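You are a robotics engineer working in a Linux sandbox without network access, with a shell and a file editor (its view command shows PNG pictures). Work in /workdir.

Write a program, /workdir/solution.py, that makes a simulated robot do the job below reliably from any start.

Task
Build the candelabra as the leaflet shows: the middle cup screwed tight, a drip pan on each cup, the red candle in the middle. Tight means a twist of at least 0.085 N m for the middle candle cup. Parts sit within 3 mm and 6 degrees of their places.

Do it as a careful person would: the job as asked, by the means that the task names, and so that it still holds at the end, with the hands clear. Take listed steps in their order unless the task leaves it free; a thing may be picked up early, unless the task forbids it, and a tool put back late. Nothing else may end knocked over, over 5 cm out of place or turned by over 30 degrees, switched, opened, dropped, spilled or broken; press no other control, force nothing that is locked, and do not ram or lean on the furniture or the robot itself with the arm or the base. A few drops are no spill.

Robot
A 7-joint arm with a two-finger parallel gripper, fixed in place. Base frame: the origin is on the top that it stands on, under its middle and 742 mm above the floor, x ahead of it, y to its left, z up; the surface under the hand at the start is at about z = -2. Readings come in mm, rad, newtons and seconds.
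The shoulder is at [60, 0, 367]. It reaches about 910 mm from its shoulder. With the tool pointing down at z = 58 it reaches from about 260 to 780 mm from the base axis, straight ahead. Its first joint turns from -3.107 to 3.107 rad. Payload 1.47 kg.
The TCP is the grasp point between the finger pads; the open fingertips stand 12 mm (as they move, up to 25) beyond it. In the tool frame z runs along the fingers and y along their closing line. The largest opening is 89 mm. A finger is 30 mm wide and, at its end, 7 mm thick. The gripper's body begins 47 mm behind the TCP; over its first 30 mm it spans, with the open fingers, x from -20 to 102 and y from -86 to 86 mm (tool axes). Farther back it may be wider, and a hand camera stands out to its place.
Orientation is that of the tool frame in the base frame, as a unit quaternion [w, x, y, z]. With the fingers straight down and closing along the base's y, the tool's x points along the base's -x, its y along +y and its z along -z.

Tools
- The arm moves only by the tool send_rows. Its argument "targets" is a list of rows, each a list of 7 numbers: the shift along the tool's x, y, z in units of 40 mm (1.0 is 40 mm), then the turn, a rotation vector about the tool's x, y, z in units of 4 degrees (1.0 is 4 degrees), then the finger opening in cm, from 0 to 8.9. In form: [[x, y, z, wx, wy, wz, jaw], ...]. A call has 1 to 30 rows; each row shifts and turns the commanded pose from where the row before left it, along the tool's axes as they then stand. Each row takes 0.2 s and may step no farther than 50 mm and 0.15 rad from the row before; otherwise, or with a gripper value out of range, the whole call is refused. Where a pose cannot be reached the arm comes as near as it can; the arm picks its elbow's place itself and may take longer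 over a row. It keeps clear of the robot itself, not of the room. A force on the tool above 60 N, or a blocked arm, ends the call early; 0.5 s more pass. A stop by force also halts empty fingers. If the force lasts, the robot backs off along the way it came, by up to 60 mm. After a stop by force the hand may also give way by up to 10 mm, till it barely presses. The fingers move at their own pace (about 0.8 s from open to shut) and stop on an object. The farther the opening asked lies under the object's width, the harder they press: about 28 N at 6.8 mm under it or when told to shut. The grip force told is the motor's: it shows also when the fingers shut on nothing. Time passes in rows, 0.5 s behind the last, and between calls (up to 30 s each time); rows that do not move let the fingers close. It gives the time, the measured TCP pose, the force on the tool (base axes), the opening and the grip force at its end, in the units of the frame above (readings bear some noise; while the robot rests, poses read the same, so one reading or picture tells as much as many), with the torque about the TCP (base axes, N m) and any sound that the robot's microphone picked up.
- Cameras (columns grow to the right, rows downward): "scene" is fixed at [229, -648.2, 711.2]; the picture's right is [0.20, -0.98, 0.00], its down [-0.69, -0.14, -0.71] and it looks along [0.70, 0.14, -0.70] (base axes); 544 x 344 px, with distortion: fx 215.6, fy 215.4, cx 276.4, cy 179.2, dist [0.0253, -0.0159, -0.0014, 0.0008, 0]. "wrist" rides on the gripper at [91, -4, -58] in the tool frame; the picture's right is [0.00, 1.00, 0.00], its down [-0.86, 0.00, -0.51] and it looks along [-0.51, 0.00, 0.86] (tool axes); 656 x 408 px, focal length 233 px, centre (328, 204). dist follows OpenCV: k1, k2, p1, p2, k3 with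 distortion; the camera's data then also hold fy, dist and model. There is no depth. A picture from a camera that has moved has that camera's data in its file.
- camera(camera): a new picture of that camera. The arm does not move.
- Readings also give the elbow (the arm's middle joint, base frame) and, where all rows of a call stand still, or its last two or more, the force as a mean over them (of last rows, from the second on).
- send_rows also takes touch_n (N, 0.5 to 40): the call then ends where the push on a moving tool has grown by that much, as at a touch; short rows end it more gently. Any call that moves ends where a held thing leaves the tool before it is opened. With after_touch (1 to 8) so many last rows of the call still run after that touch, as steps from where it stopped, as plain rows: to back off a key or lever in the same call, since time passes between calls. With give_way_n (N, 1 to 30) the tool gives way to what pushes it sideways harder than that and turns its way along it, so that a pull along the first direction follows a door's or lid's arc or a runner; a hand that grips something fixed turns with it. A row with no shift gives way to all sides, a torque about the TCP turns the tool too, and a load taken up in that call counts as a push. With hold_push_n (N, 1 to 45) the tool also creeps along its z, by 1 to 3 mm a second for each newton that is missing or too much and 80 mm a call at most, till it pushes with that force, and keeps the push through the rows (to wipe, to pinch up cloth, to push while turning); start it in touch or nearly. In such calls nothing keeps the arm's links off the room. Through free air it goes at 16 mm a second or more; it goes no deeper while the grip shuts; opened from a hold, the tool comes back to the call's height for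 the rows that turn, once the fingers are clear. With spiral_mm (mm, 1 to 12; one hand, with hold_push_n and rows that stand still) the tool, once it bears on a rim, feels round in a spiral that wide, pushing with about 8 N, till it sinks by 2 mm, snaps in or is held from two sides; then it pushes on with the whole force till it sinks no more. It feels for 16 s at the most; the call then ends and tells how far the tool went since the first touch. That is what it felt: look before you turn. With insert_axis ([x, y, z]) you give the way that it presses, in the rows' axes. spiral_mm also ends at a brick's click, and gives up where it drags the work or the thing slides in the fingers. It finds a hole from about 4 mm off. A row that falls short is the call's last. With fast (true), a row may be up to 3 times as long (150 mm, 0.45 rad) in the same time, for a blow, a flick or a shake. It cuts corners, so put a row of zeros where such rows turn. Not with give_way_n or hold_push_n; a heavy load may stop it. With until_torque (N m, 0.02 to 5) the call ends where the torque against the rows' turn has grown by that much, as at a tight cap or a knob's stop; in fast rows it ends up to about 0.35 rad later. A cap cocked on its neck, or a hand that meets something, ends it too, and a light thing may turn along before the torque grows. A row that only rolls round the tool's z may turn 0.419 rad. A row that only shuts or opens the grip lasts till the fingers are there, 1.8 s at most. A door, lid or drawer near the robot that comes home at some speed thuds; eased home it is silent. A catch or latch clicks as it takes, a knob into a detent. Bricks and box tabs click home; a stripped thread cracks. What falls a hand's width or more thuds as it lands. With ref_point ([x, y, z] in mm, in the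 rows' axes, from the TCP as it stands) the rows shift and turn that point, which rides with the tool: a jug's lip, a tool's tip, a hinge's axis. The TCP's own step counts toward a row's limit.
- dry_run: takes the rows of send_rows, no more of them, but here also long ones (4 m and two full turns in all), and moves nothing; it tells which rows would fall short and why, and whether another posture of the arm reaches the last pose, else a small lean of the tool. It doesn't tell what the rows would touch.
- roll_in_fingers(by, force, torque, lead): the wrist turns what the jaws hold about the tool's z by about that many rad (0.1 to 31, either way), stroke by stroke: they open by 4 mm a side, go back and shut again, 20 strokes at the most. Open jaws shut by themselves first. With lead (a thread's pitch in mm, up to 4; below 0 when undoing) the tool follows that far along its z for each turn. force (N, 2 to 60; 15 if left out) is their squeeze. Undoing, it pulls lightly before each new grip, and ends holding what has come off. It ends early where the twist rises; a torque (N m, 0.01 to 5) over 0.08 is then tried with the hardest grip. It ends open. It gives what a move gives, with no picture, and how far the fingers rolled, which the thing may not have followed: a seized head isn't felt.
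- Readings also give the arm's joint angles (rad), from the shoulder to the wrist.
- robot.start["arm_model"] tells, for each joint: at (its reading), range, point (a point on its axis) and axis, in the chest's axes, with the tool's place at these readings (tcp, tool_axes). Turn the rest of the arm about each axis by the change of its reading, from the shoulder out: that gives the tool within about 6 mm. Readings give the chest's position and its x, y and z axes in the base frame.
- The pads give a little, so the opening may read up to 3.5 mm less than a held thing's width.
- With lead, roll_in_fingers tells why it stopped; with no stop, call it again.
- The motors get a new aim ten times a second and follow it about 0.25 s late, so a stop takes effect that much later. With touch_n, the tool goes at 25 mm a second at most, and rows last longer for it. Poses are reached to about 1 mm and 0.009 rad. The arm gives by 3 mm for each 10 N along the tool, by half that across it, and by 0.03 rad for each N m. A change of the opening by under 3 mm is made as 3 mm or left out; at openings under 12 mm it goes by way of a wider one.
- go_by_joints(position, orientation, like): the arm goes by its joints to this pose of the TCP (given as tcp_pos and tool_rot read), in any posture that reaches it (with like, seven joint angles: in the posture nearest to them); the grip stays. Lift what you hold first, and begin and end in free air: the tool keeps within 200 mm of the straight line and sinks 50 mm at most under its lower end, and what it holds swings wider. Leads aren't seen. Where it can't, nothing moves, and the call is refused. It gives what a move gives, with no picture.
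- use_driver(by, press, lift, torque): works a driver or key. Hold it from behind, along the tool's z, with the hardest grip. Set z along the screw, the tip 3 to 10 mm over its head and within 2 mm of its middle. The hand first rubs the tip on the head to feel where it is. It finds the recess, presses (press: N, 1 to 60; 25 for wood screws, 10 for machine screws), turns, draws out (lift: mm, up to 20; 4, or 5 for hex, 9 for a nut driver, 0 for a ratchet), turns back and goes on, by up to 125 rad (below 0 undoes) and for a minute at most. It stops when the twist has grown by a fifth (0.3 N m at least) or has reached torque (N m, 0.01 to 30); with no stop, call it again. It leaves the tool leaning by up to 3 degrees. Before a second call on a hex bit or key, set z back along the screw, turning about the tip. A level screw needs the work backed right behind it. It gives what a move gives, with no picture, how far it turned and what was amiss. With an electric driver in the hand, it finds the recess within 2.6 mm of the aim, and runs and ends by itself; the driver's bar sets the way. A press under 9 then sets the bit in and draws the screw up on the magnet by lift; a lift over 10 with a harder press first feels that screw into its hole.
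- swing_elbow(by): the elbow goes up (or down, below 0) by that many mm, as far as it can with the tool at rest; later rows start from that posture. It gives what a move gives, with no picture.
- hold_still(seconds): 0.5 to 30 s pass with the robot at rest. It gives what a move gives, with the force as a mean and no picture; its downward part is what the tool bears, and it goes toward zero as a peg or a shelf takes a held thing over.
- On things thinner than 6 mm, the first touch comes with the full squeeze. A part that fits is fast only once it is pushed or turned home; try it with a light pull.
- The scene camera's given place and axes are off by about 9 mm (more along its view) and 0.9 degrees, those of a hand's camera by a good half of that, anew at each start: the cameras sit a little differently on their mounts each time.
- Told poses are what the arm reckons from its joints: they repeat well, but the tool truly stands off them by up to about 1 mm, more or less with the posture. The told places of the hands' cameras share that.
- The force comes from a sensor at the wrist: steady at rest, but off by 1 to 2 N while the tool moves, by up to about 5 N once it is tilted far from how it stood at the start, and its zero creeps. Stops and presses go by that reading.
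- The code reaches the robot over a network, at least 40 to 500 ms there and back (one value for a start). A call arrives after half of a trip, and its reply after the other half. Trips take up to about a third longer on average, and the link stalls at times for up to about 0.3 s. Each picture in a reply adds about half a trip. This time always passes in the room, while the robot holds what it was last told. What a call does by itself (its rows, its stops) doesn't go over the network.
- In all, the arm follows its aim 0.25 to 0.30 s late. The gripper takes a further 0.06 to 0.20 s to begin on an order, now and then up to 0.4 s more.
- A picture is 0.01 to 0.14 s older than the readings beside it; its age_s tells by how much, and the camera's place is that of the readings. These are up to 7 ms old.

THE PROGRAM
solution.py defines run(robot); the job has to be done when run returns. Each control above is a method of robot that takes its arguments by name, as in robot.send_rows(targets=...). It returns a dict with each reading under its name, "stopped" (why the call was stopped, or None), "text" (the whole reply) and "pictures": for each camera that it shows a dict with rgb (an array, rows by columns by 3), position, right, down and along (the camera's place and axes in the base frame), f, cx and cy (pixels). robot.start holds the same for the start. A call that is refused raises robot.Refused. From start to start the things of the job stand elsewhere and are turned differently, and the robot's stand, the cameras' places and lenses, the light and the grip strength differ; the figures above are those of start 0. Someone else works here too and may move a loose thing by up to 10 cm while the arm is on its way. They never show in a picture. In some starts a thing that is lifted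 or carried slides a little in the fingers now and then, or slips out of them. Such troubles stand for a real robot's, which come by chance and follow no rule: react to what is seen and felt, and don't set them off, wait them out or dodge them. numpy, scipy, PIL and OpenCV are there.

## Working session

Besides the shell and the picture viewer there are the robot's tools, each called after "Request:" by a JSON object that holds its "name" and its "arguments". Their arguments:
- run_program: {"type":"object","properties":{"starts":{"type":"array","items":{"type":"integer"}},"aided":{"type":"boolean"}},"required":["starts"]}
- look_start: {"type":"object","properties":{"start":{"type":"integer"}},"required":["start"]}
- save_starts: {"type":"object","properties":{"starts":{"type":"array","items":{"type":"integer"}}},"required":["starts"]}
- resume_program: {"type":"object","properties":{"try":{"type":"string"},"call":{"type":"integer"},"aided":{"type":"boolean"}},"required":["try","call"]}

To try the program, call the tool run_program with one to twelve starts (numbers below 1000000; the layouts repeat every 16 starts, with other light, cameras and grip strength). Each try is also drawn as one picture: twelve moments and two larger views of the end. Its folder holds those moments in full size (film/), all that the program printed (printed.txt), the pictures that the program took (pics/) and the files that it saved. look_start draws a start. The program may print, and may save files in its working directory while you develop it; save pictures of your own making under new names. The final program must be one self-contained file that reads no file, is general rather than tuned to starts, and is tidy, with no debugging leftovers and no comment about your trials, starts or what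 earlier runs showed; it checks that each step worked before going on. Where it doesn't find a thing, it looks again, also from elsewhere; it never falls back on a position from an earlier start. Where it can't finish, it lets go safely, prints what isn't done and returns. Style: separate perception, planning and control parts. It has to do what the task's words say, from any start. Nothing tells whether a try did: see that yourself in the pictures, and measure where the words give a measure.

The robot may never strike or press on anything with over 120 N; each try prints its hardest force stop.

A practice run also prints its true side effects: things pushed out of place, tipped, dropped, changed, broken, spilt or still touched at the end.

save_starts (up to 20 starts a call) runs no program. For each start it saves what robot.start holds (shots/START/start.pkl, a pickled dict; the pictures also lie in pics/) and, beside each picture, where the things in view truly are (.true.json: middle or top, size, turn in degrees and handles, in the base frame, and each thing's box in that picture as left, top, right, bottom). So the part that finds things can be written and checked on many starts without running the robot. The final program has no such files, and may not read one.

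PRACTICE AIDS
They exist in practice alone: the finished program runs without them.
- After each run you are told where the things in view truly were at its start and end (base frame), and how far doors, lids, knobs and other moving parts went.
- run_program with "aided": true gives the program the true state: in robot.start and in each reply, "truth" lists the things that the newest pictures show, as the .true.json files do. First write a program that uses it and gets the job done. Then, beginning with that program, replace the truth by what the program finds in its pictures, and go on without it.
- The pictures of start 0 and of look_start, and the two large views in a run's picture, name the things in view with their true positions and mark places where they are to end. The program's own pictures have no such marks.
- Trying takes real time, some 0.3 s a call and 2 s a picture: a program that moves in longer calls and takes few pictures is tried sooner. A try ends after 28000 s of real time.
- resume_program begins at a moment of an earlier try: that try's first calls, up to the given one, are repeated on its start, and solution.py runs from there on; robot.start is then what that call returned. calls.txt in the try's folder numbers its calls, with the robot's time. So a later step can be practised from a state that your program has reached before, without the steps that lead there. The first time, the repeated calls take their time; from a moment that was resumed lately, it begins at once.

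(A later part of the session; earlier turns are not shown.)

View /workdir/dev/b.png

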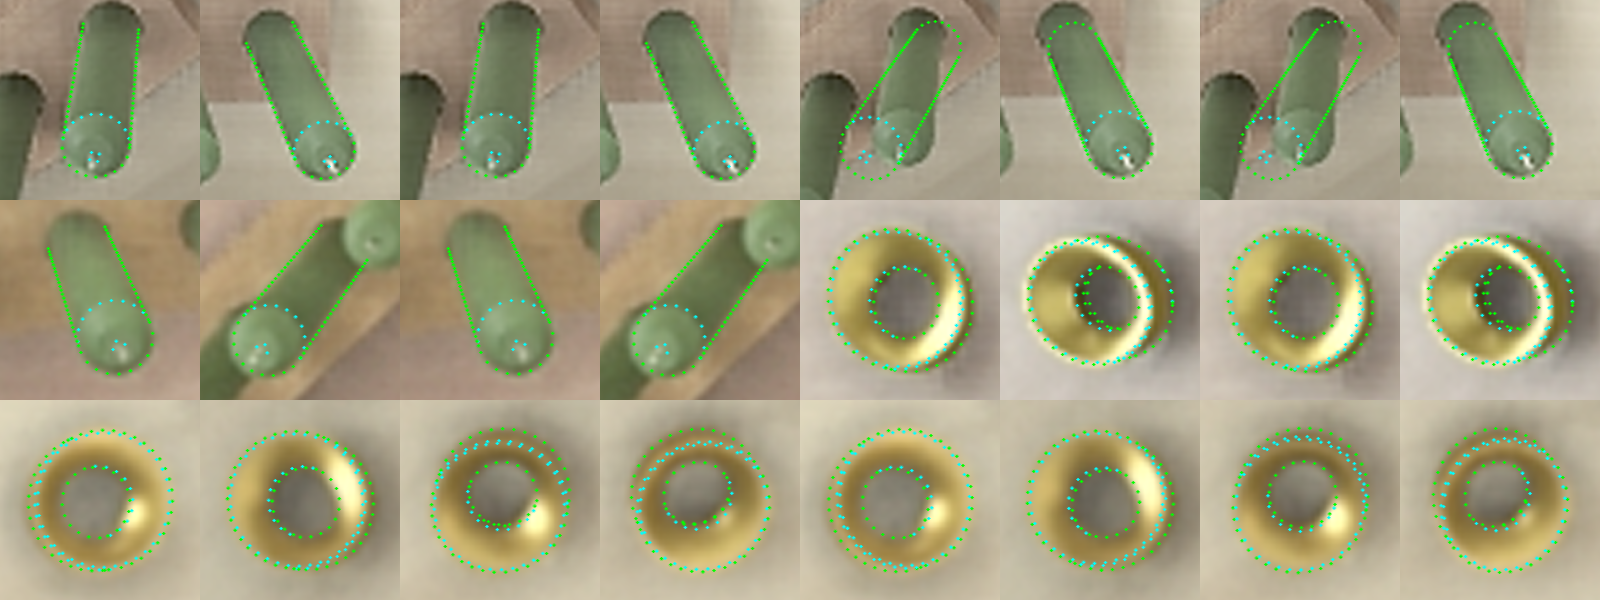

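```bash
cd /workdir && ls -la . src dev && wc -l src/*.py
```

```text
.:
total 40
drwxr-xr-x  8 agent agent 4096 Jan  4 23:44 .
drwxr-xr-x 22 root  root  4096 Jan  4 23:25 ..
drwxr-xr-x  2 agent agent 4096 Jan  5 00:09 dev
drwxr-xr-x  2 agent agent 4096 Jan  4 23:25 pics
drwxr-xr-x 24 agent agent 4096 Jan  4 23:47 runs
drwxr-xr-x 18 agent agent 4096 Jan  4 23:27 shots
-rw-r--r--  1 agent agent 3683 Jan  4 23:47 solution.py
drwxr-xr-x  2 agent agent 4096 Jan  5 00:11 src
drwxr-xr-x  3 agent agent 4096 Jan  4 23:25 start0

dev:
total 14024
drwxr-xr-x 2 agent agent    4096 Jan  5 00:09 .
drwxr-xr-x 8 agent agent    4096 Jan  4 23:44 ..
-rw-r--r-- 1 agent agent  999190 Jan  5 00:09 a.png
-rw-r--r-- 1 agent agent 1055212 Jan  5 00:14 b.png
-rw-r--r-- 1 agent agent    1322 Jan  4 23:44 ba.pkl
-rw-r--r-- 1 agent agent    2147 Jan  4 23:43 ba.py
-rw-r--r-- 1 agent agent    1922 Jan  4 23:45 ba2.pkl
-rw-r--r-- 1 agent agent    2358 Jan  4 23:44 ba2.py
-rw-r--r-- 1 agent agent    2124 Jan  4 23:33 base.py
-rwxr-xr-x 1 agent agent     245 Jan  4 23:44 build.sh
-rw-r--r-- 1 agent agent   12375 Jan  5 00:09 cal.pkl
-rw-r--r-- 1 agent agent     348 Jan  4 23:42 data.py
-rw-r--r-- 1 agent agent     658 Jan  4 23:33 e1.py
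-rw-r--r-- 1 agent agent    1047 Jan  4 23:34 e2.py
-rw-r--r-- 1 agent agent     606 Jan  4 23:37 e3.py
-rw-r--r-- 1 agent agent     565 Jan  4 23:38 e4.py
-rw-r--r-- 1 agent agent    1415 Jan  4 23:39 e5.py
-rw-r--r-- 1 agent agent    1559 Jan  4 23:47 e6.py
-rw-r--r-- 1 agent agent   98886 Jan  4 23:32 lay.png
-rw-r--r-- 1 agent agent    1524 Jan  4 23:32 lay.py
-rw-r--r-- 1 agent agent   59908 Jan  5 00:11 lib.py
-rw-r--r-- 1 agent agent 2381151 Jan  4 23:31 m_scene0.png
-rw-r--r-- 1 agent agent 2435477 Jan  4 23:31 m_scene1.png
-rw-r--r-- 1 agent agent 3117565 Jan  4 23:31 m_wrist0.png
-rw-r--r-- 1 agent agent 3204858 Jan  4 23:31 m_wrist1.png
-rw-r--r-- 1 agent agent     442 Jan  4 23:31 mont.py
-rw-r--r-- 1 agent agent  844168 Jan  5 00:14 parts.pkl
-rw-r--r-- 1 agent agent    3187 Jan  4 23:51 sf2.py
-rw-r--r-- 1 agent agent    5520 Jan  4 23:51 shapefit.py
-rw-r--r-- 1 agent agent     180 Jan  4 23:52 show.py
-rw-r--r-- 1 agent agent    1653 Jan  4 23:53 t1.py
-rw-r--r-- 1 agent agent     765 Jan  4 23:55 t2.py
-rw-r--r-- 1 agent agent    1158 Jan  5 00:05 t3.py
-rw-r--r-- 1 agent agent     762 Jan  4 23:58 t4.py
-rw-r--r-- 1 agent agent     728 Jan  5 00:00 t5.py
-rw-r--r-- 1 agent agent     479 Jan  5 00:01 t6.py
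-rw-r--r-- 1 agent agent    1525 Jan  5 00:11 t7.py
-rw-r--r-- 1 agent agent     647 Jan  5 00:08 t8.py
-rw-r--r-- 1 agent agent     865 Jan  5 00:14 t9.py
-rw-r--r-- 1 agent agent    2290 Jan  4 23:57 tools.py

src:
total 88
drwxr-xr-x 2 agent agent  4096 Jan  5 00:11 .
drwxr-xr-x 8 agent agent  4096 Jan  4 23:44 ..
-rw-r--r-- 1 agent agent  3452 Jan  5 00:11 10_geometry.py
-rw-r--r-- 1 agent agent 11871 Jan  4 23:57 20_solids.py
-rw-r--r-- 1 agent agent  4951 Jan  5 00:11 22_parts.py
-rw-r--r-- 1 agent agent  1559 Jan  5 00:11 24_leaflet.py
-rw-r--r-- 1 agent agent  9816 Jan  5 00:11 30_view.py
-rw-r--r-- 1 agent agent  4588 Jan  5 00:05 32_calibration.py
-rw-r--r-- 1 agent agent 17102 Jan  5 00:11 34_search.py
-rw-r--r-- 1 agent agent  5078 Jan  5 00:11 36_scene.py
-rw-r--r-- 1 agent agent  1475 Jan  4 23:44 40_kinematics.py
  122 src/10_geometry.py
  280 src/20_solids.py
   98 src/22_parts.py
   30 src/24_leaflet.py
  198 src/30_view.py
   98 src/32_calibration.py
  309 src/34_search.py
  101 src/36_scene.py
   31 src/40_kinematics.py
 1267 total
```

```bash
cd /workdir && cat src/10_geometry.py src/20_solids.py
```

```text
import copy
import itertools
from collections import Counter
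from functools import cache, cached_property

import cv2
import numpy as np
from scipy import ndimage, optimize
from scipy.spatial import Delaunay, cKDTree
from scipy.spatial.transform import Rotation

cv2.setNumThreads(1)


# =====================================================================================
# Geometry
# =====================================================================================

X, Y, Z = np.eye(3)
ORIGIN = np.zeros(3)
norm = np.linalg.norm
rad = np.radians


def unit(v):
    v = np.asarray(v, float)
    return v / np.maximum(norm(v, axis=-1, keepdims=True), 1e-12)


def dot(a, b):
    return (a * b).sum(-1)


def wrap(angle, period=2 * np.pi):
    return (angle + period / 2) % period - period / 2


def ramp(value, low, high):
    return np.clip((value - low) / (high - low), 0, 1)


def frame(rotation=np.eye(3), position=ORIGIN):
    """A 4 x 4 pose, or a stack of them."""
    rotation, position = np.asarray(rotation, float), np.asarray(position, float)
    pose = np.zeros(np.broadcast_shapes(rotation.shape[:-2], position.shape[:-1]) + (4, 4))
    pose[..., :3, :3], pose[..., :3, 3], pose[..., 3, 3] = rotation, position, 1
    return pose


def shift(offset):
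    return frame(position=offset)


def turn(rotvec):
    return frame(Rotation.from_rotvec(rotvec).as_matrix())


def rotvec_of(pose):
    return Rotation.from_matrix(pose[..., :3, :3]).as_rotvec()


def inverse(pose):
    back = np.swapaxes(pose[..., :3, :3], -1, -2)
    return frame(back, -(back @ pose[..., :3, 3:])[..., 0])


def apply(pose, points):
    return points @ pose[:3, :3].T + pose[:3, 3]


def apply_each(poses, points):
    """The points under each pose of a stack: (poses, points, 3)."""
    return points @ np.swapaxes(poses[:, :3, :3], 1, 2) + poses[:, None, :3, 3]


def axes_frame(y_axis, z_axis, position=ORIGIN):
    """The pose with this z axis whose y axis is nearest to the one given."""
    z_axis = unit(z_axis)
    x_axis = unit(np.cross(y_axis, z_axis))
    columns = np.broadcast_arrays(x_axis, np.cross(z_axis, x_axis), z_axis)
    return frame(np.stack(columns, -1), position)


def turned_about(pose, rotvec, point):
    return shift(point) @ turn(rotvec) @ shift(-np.asarray(point)) @ pose


def swing(source, target):
    """The shortest rotation vector that takes one direction to another."""
    axis = np.cross(source, target)
    return unit(axis) * np.arctan2(norm(axis), dot(source, target))


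def yaw_of(vector):
    return np.arctan2(vector[..., 1], vector[..., 0])


def heading(yaw):
    return np.stack([np.cos(yaw), np.sin(yaw), 0 * yaw], -1)


def angle_between(a, b):
    return np.arccos(np.clip(dot(unit(a), unit(b)), -1, 1))


def gap(a, b):
    """Distance and angle between two poses."""
    return norm(a[:3, 3] - b[:3, 3]), norm(rotvec_of(inverse(a) @ b))


def line_path(start, end, step=20.0, step_angle=0.13):
    """Evenly spaced poses after start, up to and including end."""
    distance, angle = gap(start, end)
    count = int(max(1, np.ceil(distance / step), np.ceil(angle / step_angle)))
    share = np.arange(1, count + 1)[:, None] / count
    poses = start @ turn(share * rotvec_of(inverse(start) @ end))
    poses[:, :3, 3] = start[:3, 3] + share * (end[:3, 3] - start[:3, 3])
    return poses


def grid(*axes):
    return np.stack(np.meshgrid(*axes, indexing="ij"), -1).reshape(-1, len(axes)).astype(float)
# =====================================================================================
# Models of the parts and of the hand
# =====================================================================================

ROUND = 24


class Solid:
    """A solid swept from a flat counter-clockwise outline."""

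    CREASE = rad(35)

    def __init__(self, outline, colour=None, pose=np.eye(4)):
        self.outline = np.array(outline, float)
        self.colour, self.pose = colour, pose
        self.sides = np.roll(self.outline, -1, 0) - self.outline
        self.normals = unit(self.sides[:, ::-1] * [1, -1])
        before = np.roll(self.sides, 1, 0)
        self.bends = wrap(yaw_of(self.sides) - yaw_of(before))
        self.original = self

    def placed(self, pose):
        moved = copy.copy(self)
        moved.pose = pose @ self.pose
        return moved

    def section(self):
        return self.outline

    @cached_property
    def distance_table(self):
        corners = self.section()
        low, high = corners.min(0) - 20, corners.max(0) + 20
        cell = max(0.25, (high - low).max() / 400)
        axes = [np.arange(a, b, cell) for a, b in zip(low, high)]
        u, v = axes[0][:, None], axes[1][None, :]
        nearest, inside = np.inf, False
        for (u0, v0), (du, dv) in zip(corners, np.roll(corners, -1, 0) - corners + 1e-9):
            along = np.clip(((u - u0) * du + (v - v0) * dv) / (du * du + dv * dv), 0, 1)
            nearest = np.minimum(nearest, (u - u0 - along * du) ** 2 + (v - v0 - along * dv) ** 2)
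            inside = inside ^ (((v0 > v) != (v0 + dv > v)) & (u < u0 + (v - v0) * du / dv))
        return low, cell, (np.sqrt(nearest) * np.where(inside, -1, 1)).astype(np.float32)

    def section_distance(self, u, v):
        low, cell, table = self.original.distance_table
        u, v = (u - low[0]) / cell, (v - low[1]) / cell
        i, j = u.clip(0, table.shape[0] - 1), v.clip(0, table.shape[1] - 1)
        beyond = np.sqrt((u - i) ** 2 + (v - j) ** 2)
        return table[(i + 0.5).astype(int), (j + 0.5).astype(int)] + cell * beyond

    def side_samples(self, spacing):
        """Points along the outline, and the side that each lies on."""
        counts = np.round(norm(self.sides, axis=1) / spacing).astype(int)
        side, share = spread(counts)
        return self.outline[side] + share[:, None] * self.sides[side], side

    def crossed(self, origins, directions, near, far, depth):
        """Which rays pass deeper than depth into the solid between near and far."""
        steps = 1 / np.where(abs(directions) < 1e-9, 1e-9, directions)
        a, b = (self.low + depth - origins) * steps, (self.high - depth - origins) * steps
        enter = np.maximum(np.minimum(a, b).max(1), near)
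        leave = np.minimum(np.maximum(a, b).min(1), far)
        hit = enter < leave
        if hit.any():
            along = enter[hit, None] + (leave - enter)[hit, None] * np.linspace(0.02, 0.98, 24)
            points = origins[hit, None] + along[..., None] * directions[hit, None]
            hit[hit] = self.distance(points).min(1) < -depth
        return hit


def spread(counts):
    """For so many samples on each of several stretches: their stretch and their share of it."""
    owner = np.repeat(np.arange(len(counts)), counts)
    first = np.cumsum(counts) - counts
    return owner, (np.arange(len(owner)) - first[owner] + 0.5) / counts[owner]


def visible_corners(points, tangents, face_a, face_b, bends, eye):
    """Of edges between two faces, those that show as a contour or a crease."""
    sees_a, sees_b = dot(face_a, eye - points) > 0, dot(face_b, eye - points) > 0
    contour = (sees_a != sees_b) & (bends > 0)
    keep = contour | (sees_a & sees_b & (abs(bends) > Solid.CREASE))
    return points[keep], tangents[keep], (face_a + face_b)[keep], contour[keep]


def joined(groups):
    return [np.concatenate(column) for column in zip(*groups)]


class Lathe(Solid):
    """An outline of (radius, height) turned about z."""

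    def __init__(self, *args):
        super().__init__(*args)
        radius, (bottom, top) = self.outline[:, 0].max(), np.sort(self.outline[:, 1])[[0, -1]]
        self.low, self.high = np.array([-radius, -radius, bottom]), np.array([radius, radius, top])

    def section(self):
        on_axis = self.outline[:, :1] == 0
        return self.outline - on_axis * [self.high[0], 0]

    def distance(self, points):
        return self.section_distance(np.sqrt(points[..., 0] ** 2 + points[..., 1] ** 2), points[..., 2])

    @staticmethod
    def swept(flat, yaw):
        return flat[:, :1] * heading(yaw) + flat[:, 1:] * Z

    def surface(self, spacing):
        rings = np.vstack([self.outline, self.side_samples(spacing)[0]])
        ring, share = spread(np.ceil(2 * np.pi * rings[:, 0] / spacing).astype(int))
        return self.swept(rings[ring], 2 * np.pi * share)

    def edges(self, eye, spacing):
        ring, share = spread(np.ceil(2 * np.pi * self.outline[:, 0] / spacing).astype(int))
        yaw = 2 * np.pi * share
        groups = [visible_corners(self.swept(self.outline[ring], yaw), heading(yaw + np.pi / 2),
                                  self.swept(self.normals[ring - 1], yaw),
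                                  self.swept(self.normals[ring], yaw), self.bends[ring], eye)]
        flat, side = self.side_samples(spacing)
        normal = self.normals[side]
        cosine = (dot(normal, flat) - normal[:, 1] * eye[2]) / (normal[:, 0] * norm(eye[:2]) + 1e-9)
        keep = (abs(cosine) < 1) & (normal[:, 0] > 0)
        for sign in (-1, 1):
            yaw = yaw_of(eye) + sign * np.arccos(cosine[keep])
            groups.append((self.swept(flat[keep], yaw), self.swept(unit(self.sides[side[keep]]), yaw),
                           self.swept(normal[keep], yaw), np.ones(len(yaw), bool)))
        return joined(groups)


class Prism(Solid):
    """An outline of (x, z) drawn out to both sides along y."""

    def __init__(self, outline, width, *args):
        super().__init__(outline, *args)
        self.half = width / 2
        self.low = np.insert(self.outline.min(0), 1, -self.half)
        self.high = np.insert(self.outline.max(0), 1, self.half)

    def distance(self, points):
        flat = self.section_distance(points[..., 0], points[..., 2])
        across = abs(points[..., 1]) - self.half
        outside = np.sqrt(np.maximum(flat, 0) ** 2 + np.maximum(across, 0) ** 2)
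        return outside + np.minimum(np.maximum(flat, across), 0)

    @staticmethod
    def swept(flat, y=0.0):
        return np.insert(flat, 1, y, axis=1)

    def surface(self, spacing):
        flat = np.vstack([self.outline, self.side_samples(spacing)[0]])
        layers = np.linspace(-self.half, self.half, int(np.ceil(2 * self.half / spacing)) + 1)
        return np.vstack([self.swept(flat, y) for y in layers])

    def edges(self, eye, spacing):
        corner, share = spread(np.full(len(self.outline), int(np.ceil(2 * self.half / spacing))))
        groups = [visible_corners(self.swept(self.outline[corner], self.half * (2 * share - 1)),
                                  np.tile(Y, (len(corner), 1)), self.swept(self.normals[corner - 1]),
                                  self.swept(self.normals[corner]), self.bends[corner], eye)]
        flat, side = self.side_samples(spacing)
        for sign in (-1, 1):
            groups.append(visible_corners(self.swept(flat, sign * self.half), self.swept(unit(self.sides[side])),
                                          self.swept(self.normals[side]), sign * Y, np.pi / 2, eye))
        return joined(groups)


class Mark(Solid):
    """The rim of a hole, drawn in the plane z = 0; it has no volume."""

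    def edges(self, eye, spacing):
        flat, side = self.side_samples(spacing / 2)
        keep = np.full(len(side), eye[2] > 0.25 * norm(eye))
        columns = [np.pad(a[keep], ((0, 0), (0, 1))) for a in (flat, unit(self.sides[side]), self.normals[side])]
        return columns + [np.zeros(keep.sum(), bool)]


def box(low, high, colour=None):
    (x0, y0, z0), (x1, y1, z1) = low, high
    return Prism([(x0, z0), (x1, z0), (x1, z1), (x0, z1)], y1 - y0, colour, shift((y0 + y1) / 2 * Y))


class Shape:
    """A rigid thing.

    rests: the rotations in which it can lie on the table, the handiest first.
    grips: points on upright round stretches where it can be held, with the width there.
    folds: how often it repeats in a full turn about its z axis.
    """

    def __init__(self, name, solids, marks=(), rests=(), grips=(), folds=ROUND):
        self.name, self.solids, self.marks = name, list(solids), list(marks)
        self.rests, self.grips, self.folds = rests, grips, folds

    @cached_property
    def bounds(self):
        corners = np.vstack([apply(s.pose, grid(*zip(s.low, s.high))) for s in self.solids])
        return corners.min(0), corners.max(0)

    @cached_property
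    def surface(self):
        return np.vstack([apply(s.pose, s.surface(6.0)) for s in self.solids])

    @property
    def middle(self):
        return np.mean(self.bounds, 0)

    @property
    def height(self):
        return self.bounds[1][2]


class Body:
    """A shape at a pose and a scale."""

    def __init__(self, shape, pose=np.eye(4), scale=1.0):
        self.shape, self.pose, self.scale = shape, pose, scale

    def at(self, pose):
        return Body(self.shape, pose, self.scale)

    def point(self, local):
        return apply(self.pose, self.scale * np.asarray(local, float))

    @property
    def position(self):
        return self.pose[:3, 3]

    @property
    def axis(self):
        return self.pose[:3, 2]

    @cached_property
    def middle(self):
        return self.point(self.shape.middle)

    @cached_property
    def radius(self):
        return self.scale * norm(np.subtract(*self.shape.bounds)) / 2

    @cached_property
    def surface(self):
        return self.point(self.shape.surface)

    def local(self, solid, points):
        return apply(inverse(solid.pose), (points - self.position) @ self.pose[:3, :3] / self.scale)

    def distance(self, points):
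        return self.scale * np.min([s.distance(self.local(s, points)) for s in self.shape.solids], 0)

    def crossed(self, origins, directions, near, far, depth):
        to_middle = self.middle - origins
        along = np.clip(dot(to_middle, directions), near, far)
        hit = np.zeros(len(origins), bool)
        if (norm(to_middle - along[:, None] * directions, axis=1) < self.radius - depth).any():
            for solid in self.shape.solids:
                hit |= solid.crossed(self.local(solid, origins), directions @ (self.pose @ solid.pose)[:3, :3],
                                     near / self.scale, far / self.scale, depth / self.scale)
        return hit

    def edges(self, eye, spacing):
        """Edges that face the eye: points, tangents, outward normals, contour flags and colours."""
        groups = []
        for solid in self.shape.solids + self.shape.marks:
            if solid.colour is not None:
                points, tangents, outward, contour = solid.edges(self.local(solid, eye), spacing / self.scale)
                rotation = (self.pose @ solid.pose)[:3, :3]
                groups.append((self.point(apply(solid.pose, points)), tangents @ rotation.T, outward @ rotation.T,
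                               contour, np.full(len(points), solid.colour)))
        return joined(groups)


def compound(name, bodies, pose):
    """Several bodies of one scale as a single body whose frame is the pose."""
    solids, marks = [], []
    for body in bodies:
        place = inverse(pose) @ body.pose
        place[:3, 3] /= body.scale
        solids += [solid.placed(place) for solid in body.shape.solids]
        marks += [mark.placed(place) for mark in body.shape.marks]
    return Body(Shape(name, solids, marks), pose, bodies[0].scale)
```

```bash
cd /workdir && cat src/22_parts.py src/24_leaflet.py src/40_kinematics.py
```

```text
DARK, WARM, GREEN, RED, PLAIN = range(5)


def square(half):
    return [(-half, -half), (half, -half), (half, half), (-half, half)]


def pitches(*degrees):
    return [turn(rad(angle) * Y) for angle in degrees]


# The kit's measures are given for a foot 120 wide; the kit's scale is measured at run time.
FOOT_TOP, STEM_TOP, STUD_TOP = 6.0, 119.0, 133.2
FOOT = Shape("foot", [
    Lathe([(0, 0), (60, 0), (60, FOOT_TOP - 1.2), (58.8, FOOT_TOP), (0, FOOT_TOP)], DARK),
    box((-3.9, -3.9, 3), (3.9, 3.9, STEM_TOP), PLAIN),
    Lathe([(0, STEM_TOP - 1), (3.2, STEM_TOP - 1), (3.2, STUD_TOP - 1.6), (1.8, STUD_TOP), (0, STUD_TOP)], PLAIN)],
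    folds=4)

COLUMN = Shape("column", [Lathe(
    [(5.7, 1.5), (7.2, 0), (16.3, 0), (16.3, 4.9), (14.1, 7.9), (17.15, 15.7), (17.15, 25.9), (14.1, 33.7),
     (16.3, 36.7), (16.3, 41.6), (7.2, 41.6), (5.7, 40.1)], WARM)],
    rests=pitches(0, 90), grips=[((0, 0, 20.8), 34.3)])

HUB_TOP, SOCKET_RADIUS, SOCKET_DEPTH = 27.75, 16.95, 17.0
QUARTERS = turn(np.outer(np.arange(4) * np.pi / 2, Z))
SOCKETS = QUARTERS @ shift([SOCKET_RADIUS, 0, HUB_TOP])
HUB = Shape("hub", [Lathe([(0, 0), (26, 0), (26, HUB_TOP), (0, HUB_TOP)], WARM)],
            [Mark(square(4.0), PLAIN, place) for place in (shift(HUB_TOP * Z), *SOCKETS)],
            rests=pitches(0, 90, 180), grips=[((0, 0, 16), 52.0)], folds=4)

ARM_REACH, ARM_CUP_TOP, CUP_DEPTH, BAR_WIDTH = 73.0, 59.4, 18.5, 7.5
ARM = Shape("arm", [
    Lathe([(0, 36.1), (11.7, 36.1), (13.7, 39.6), (13.7, ARM_CUP_TOP), (11.7, ARM_CUP_TOP), (10.6, 57.4),
           (10.6, ARM_CUP_TOP - CUP_DEPTH), (0, ARM_CUP_TOP - CUP_DEPTH)], WARM, shift(ARM_REACH * X)),
    Prism([(18.2, 26.5), (26.3, 20.9), (35.1, 9.0), (50.1, 3.6), (65.0, 9.5), (74.6, 22.8), (76.4, 36.4),
           (69.7, 37.3), (68.1, 25.3), (60.7, 15.1), (50.0, 10.9), (39.3, 14.8), (31.0, 25.8), (20.2, 33.3),
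           (-3.8, 33.3), (-3.8, 1), (-2.8, 0), (2.8, 0), (3.8, 1), (3.8, 26.5)], BAR_WIDTH, DARK)],
    rests=pitches(52, 20) + [turn(rad(-7.5) * Y) @ turn(side * np.pi / 2 * X) for side in (-1, 1)],
    grips=[((ARM_REACH, 0, 50), 27.4)], folds=1)
BAR_TOP = 33.3
BAR_GRIPS = [(22, 0, 27.5), (33, 0, 18), (44, 0, 10)]

COLLAR = Shape("collar", [Lathe(
    [(5.65, 0), (21.2, 0), (21.2, 8.6), (17.35, 8.6), (13.6, 14.9), (13.05, 28.95), (5.65, 28.95)], WARM)],
    rests=pitches(0, 110, 180), grips=[((0, 0, 22), 27.0), ((0, 0, 6), 42.4)])

THREAD_PITCH, TIGHT = 2.0, 0.085
CUP = Shape("middle cup", [Lathe(
    [(0, 11), (3.4, 11), (3.4, 0), (11.8, 0), (11.8, 12.3), (13.75, 15.5), (13.75, 35.4), (11.7, 35.4),
     (10.6, 33.4), (10.6, 35.4 - CUP_DEPTH), (0, 35.4 - CUP_DEPTH)], WARM)],
    rests=pitches(0, 86, 180), grips=[((0, 0, 27), 27.5)])

PAN_RECESS = 4.4
PAN = Shape("drip pan", [Lathe(
    [(14.5, 0), (17.7, 0), (22.6, 5.8), (22.6, 14.6), (21.7, 14.6), (11.8, 7.6), (11.8, PAN_RECESS),
     (14.5, PAN_RECESS)], WARM)],
    rests=pitches(0, 90, 180), grips=[((0, 0, 10.5), 45.2)])

GREEN_CANDLE, RED_CANDLE = CANDLES = [
    Shape(name, [Lathe([(0, 0), (10.1, 0), (10.1, 95), (1.7, 101.3), (0, 101.3)], colour),
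                 Lathe([(0, 100), (1, 100), (1, 106.3), (0, 106.3)])],
          rests=pitches(0, 90), grips=[((0, 0, 75), 20.2), ((0, 0, 55), 20.2)])
    for name, colour in (("green candle", GREEN), ("red candle", RED))]

BLOCK_HOLES = np.outer(44.4 * np.arange(-2, 3), X) + 4.4 * Z
BLOCK = Shape("candle block", [box((-112, -24, 0), (112, 24, 27), PLAIN)], folds=2)
SLEEVE = Shape("block round a candle", [Lathe([(0, 0), (22, 0), (22, 27), (0, 27)])])

RACK_HOLES = np.array([(0, 50.1 * place, 36.6) for place in (-1.5, -0.5, 0.5, 1.5)])
RACK = Shape("rack", [Prism(
    [(-29, 0), (91, 0), (91, 7.4), (55.7, 7.4), (55.7, 13.1), (42.5, 13.1), (42.5, 7.4), (11.5, 7.4),
     (11.5, 36.6), (-11.5, 36.6), (-11.5, 7.4), (-29, 7.4)], 192.5, PLAIN)],
    [Mark(4.8 * heading(np.arange(8) * np.pi / 4)[:, :2], PLAIN, shift(hole)) for hole in RACK_HOLES], folds=1)

LEAFLET_WIDTH, LEAFLET_TOP, LEAFLET_LEAN = 400.0, 262.0, 0.532
LEAFLET = Shape("leaflet", [Prism([(0, 0), (-139, LEAFLET_TOP), (-147, LEAFLET_TOP), (-190, 0)], LEAFLET_WIDTH)])

STAND = Body(Shape("robot's stand", [
    box((-140, -125, 0), (140, 217, 102)),
    Lathe([(0, 0), (70, 0), (70, 280), (100, 300), (100, 430), (0, 430)], None, shift(60 * X))]))

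WIDE_OPEN = 88.8
FINGER = Shape("finger", [
    box((-15.45, 2.4, -41), (15.45, 7.3, -1.65), DARK),
    box((-14.65, 0.1, -40), (14.65, 2.9, -1.05), DARK),
    box((-7.8, 6, -41), (7.8, 14, -11), DARK),
    Prism([(4, -75), (50, -75), (16, -36), (-0.8, -36), (-0.8, -43)], 33, None, turn(np.pi / 2 * Z))])


def finger_reach(opening):
    """How far the fingertips stand beyond the TCP."""
    return np.sqrt(55.0 ** 2 - (opening / 2 - 9) ** 2) - 30.0


def fingers_at(tool, opening):
    place = shift([0, opening / 2, finger_reach(opening)])
    return compound("fingers", [Body(FINGER, tool @ turn(side * Z) @ place) for side in (0, np.pi)], tool)
class Seat:
    """A part's place on the part that carries it, and how far it slides down to get there."""

    def __init__(self, name, shape, carrier, place, travel):
        self.name, self.shape, self.carrier, self.place, self.travel = name, shape, carrier, place, travel


def leaflet_steps():
    """The seats of the candelabra, step by step; within a step their order is free."""
    def on_stem(shape, height):
        return Seat(shape.name, shape, None, shift(height * Z), STUD_TOP - height)

    def in_cups(shape, cups, depth, travel):
        return [Seat(f"{shape.name} on the {cup.name}", shape, cup, shift(mouths[cup.shape] - depth * Z), travel)
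                for cup in cups]

    mouths = {ARM: np.array([ARM_REACH, 0, ARM_CUP_TOP]), CUP: CUP.height * Z}
    hub_height = FOOT_TOP + COLUMN.height
    collar_height = hub_height + HUB_TOP - SOCKET_DEPTH + BAR_TOP
    hub, cup = on_stem(HUB, hub_height), on_stem(CUP, collar_height + COLLAR.height)
    arms = [Seat(f"{which} arm", ARM, hub, socket @ shift(-SOCKET_DEPTH * Z), SOCKET_DEPTH)
            for which, socket in zip(("first", "second", "third", "fourth"), SOCKETS)]
    candle_travel = CUP_DEPTH + PAN.height - PAN_RECESS
    return [[on_stem(COLUMN, FOOT_TOP)], [hub], arms, [on_stem(COLLAR, collar_height)], [cup],
            in_cups(PAN, [*arms, cup], PAN_RECESS, PAN_RECESS),
            in_cups(GREEN_CANDLE, arms, CUP_DEPTH, candle_travel), in_cups(RED_CANDLE, [cup], CUP_DEPTH, candle_travel)]


STEPS = leaflet_steps()
SEATS = [seat for step in STEPS for seat in step]
# =====================================================================================
# Planning
# =====================================================================================

class Kinematics:
    """The arm's forward and inverse kinematics, for many postures at once."""

    def __init__(self, start):
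        model = start["arm_model"]
        chest = frame(np.array(start["chest axes"]).T, start["chest position"])
        self.at = np.array(model["at"])
        self.low, self.high = np.array(model["range"]).T
        self.points = apply(chest, np.array(model["point"]))
        self.axes = unit(np.array(model["axis"]) @ chest[:3, :3].T)
        _, tool_y, tool_z = np.array(model["tool_axes"])
        self.tool = chest @ axes_frame(tool_y, tool_z, model["tcp"])
        self.shoulder = self.points[0]
        self.skews = np.cross(np.eye(3), self.axes[:, None])

    def links(self, joints):
        """How each link has moved from the model's posture: (7, postures, 4, 4)."""
        moved, result = np.eye(4), []
        for angle, skew, point in zip((joints - self.at).T, self.skews, self.points):
            angle = angle[:, None, None]
            rotation = np.eye(3) + np.sin(angle) * skew + (1 - np.cos(angle)) * (skew @ skew)
            moved = moved @ frame(rotation, point - rotation @ point)
            result.append(moved)
        return np.array(result)

    def forward(self, joints):
        return self.links(joints)[-1] @ self.tool
```

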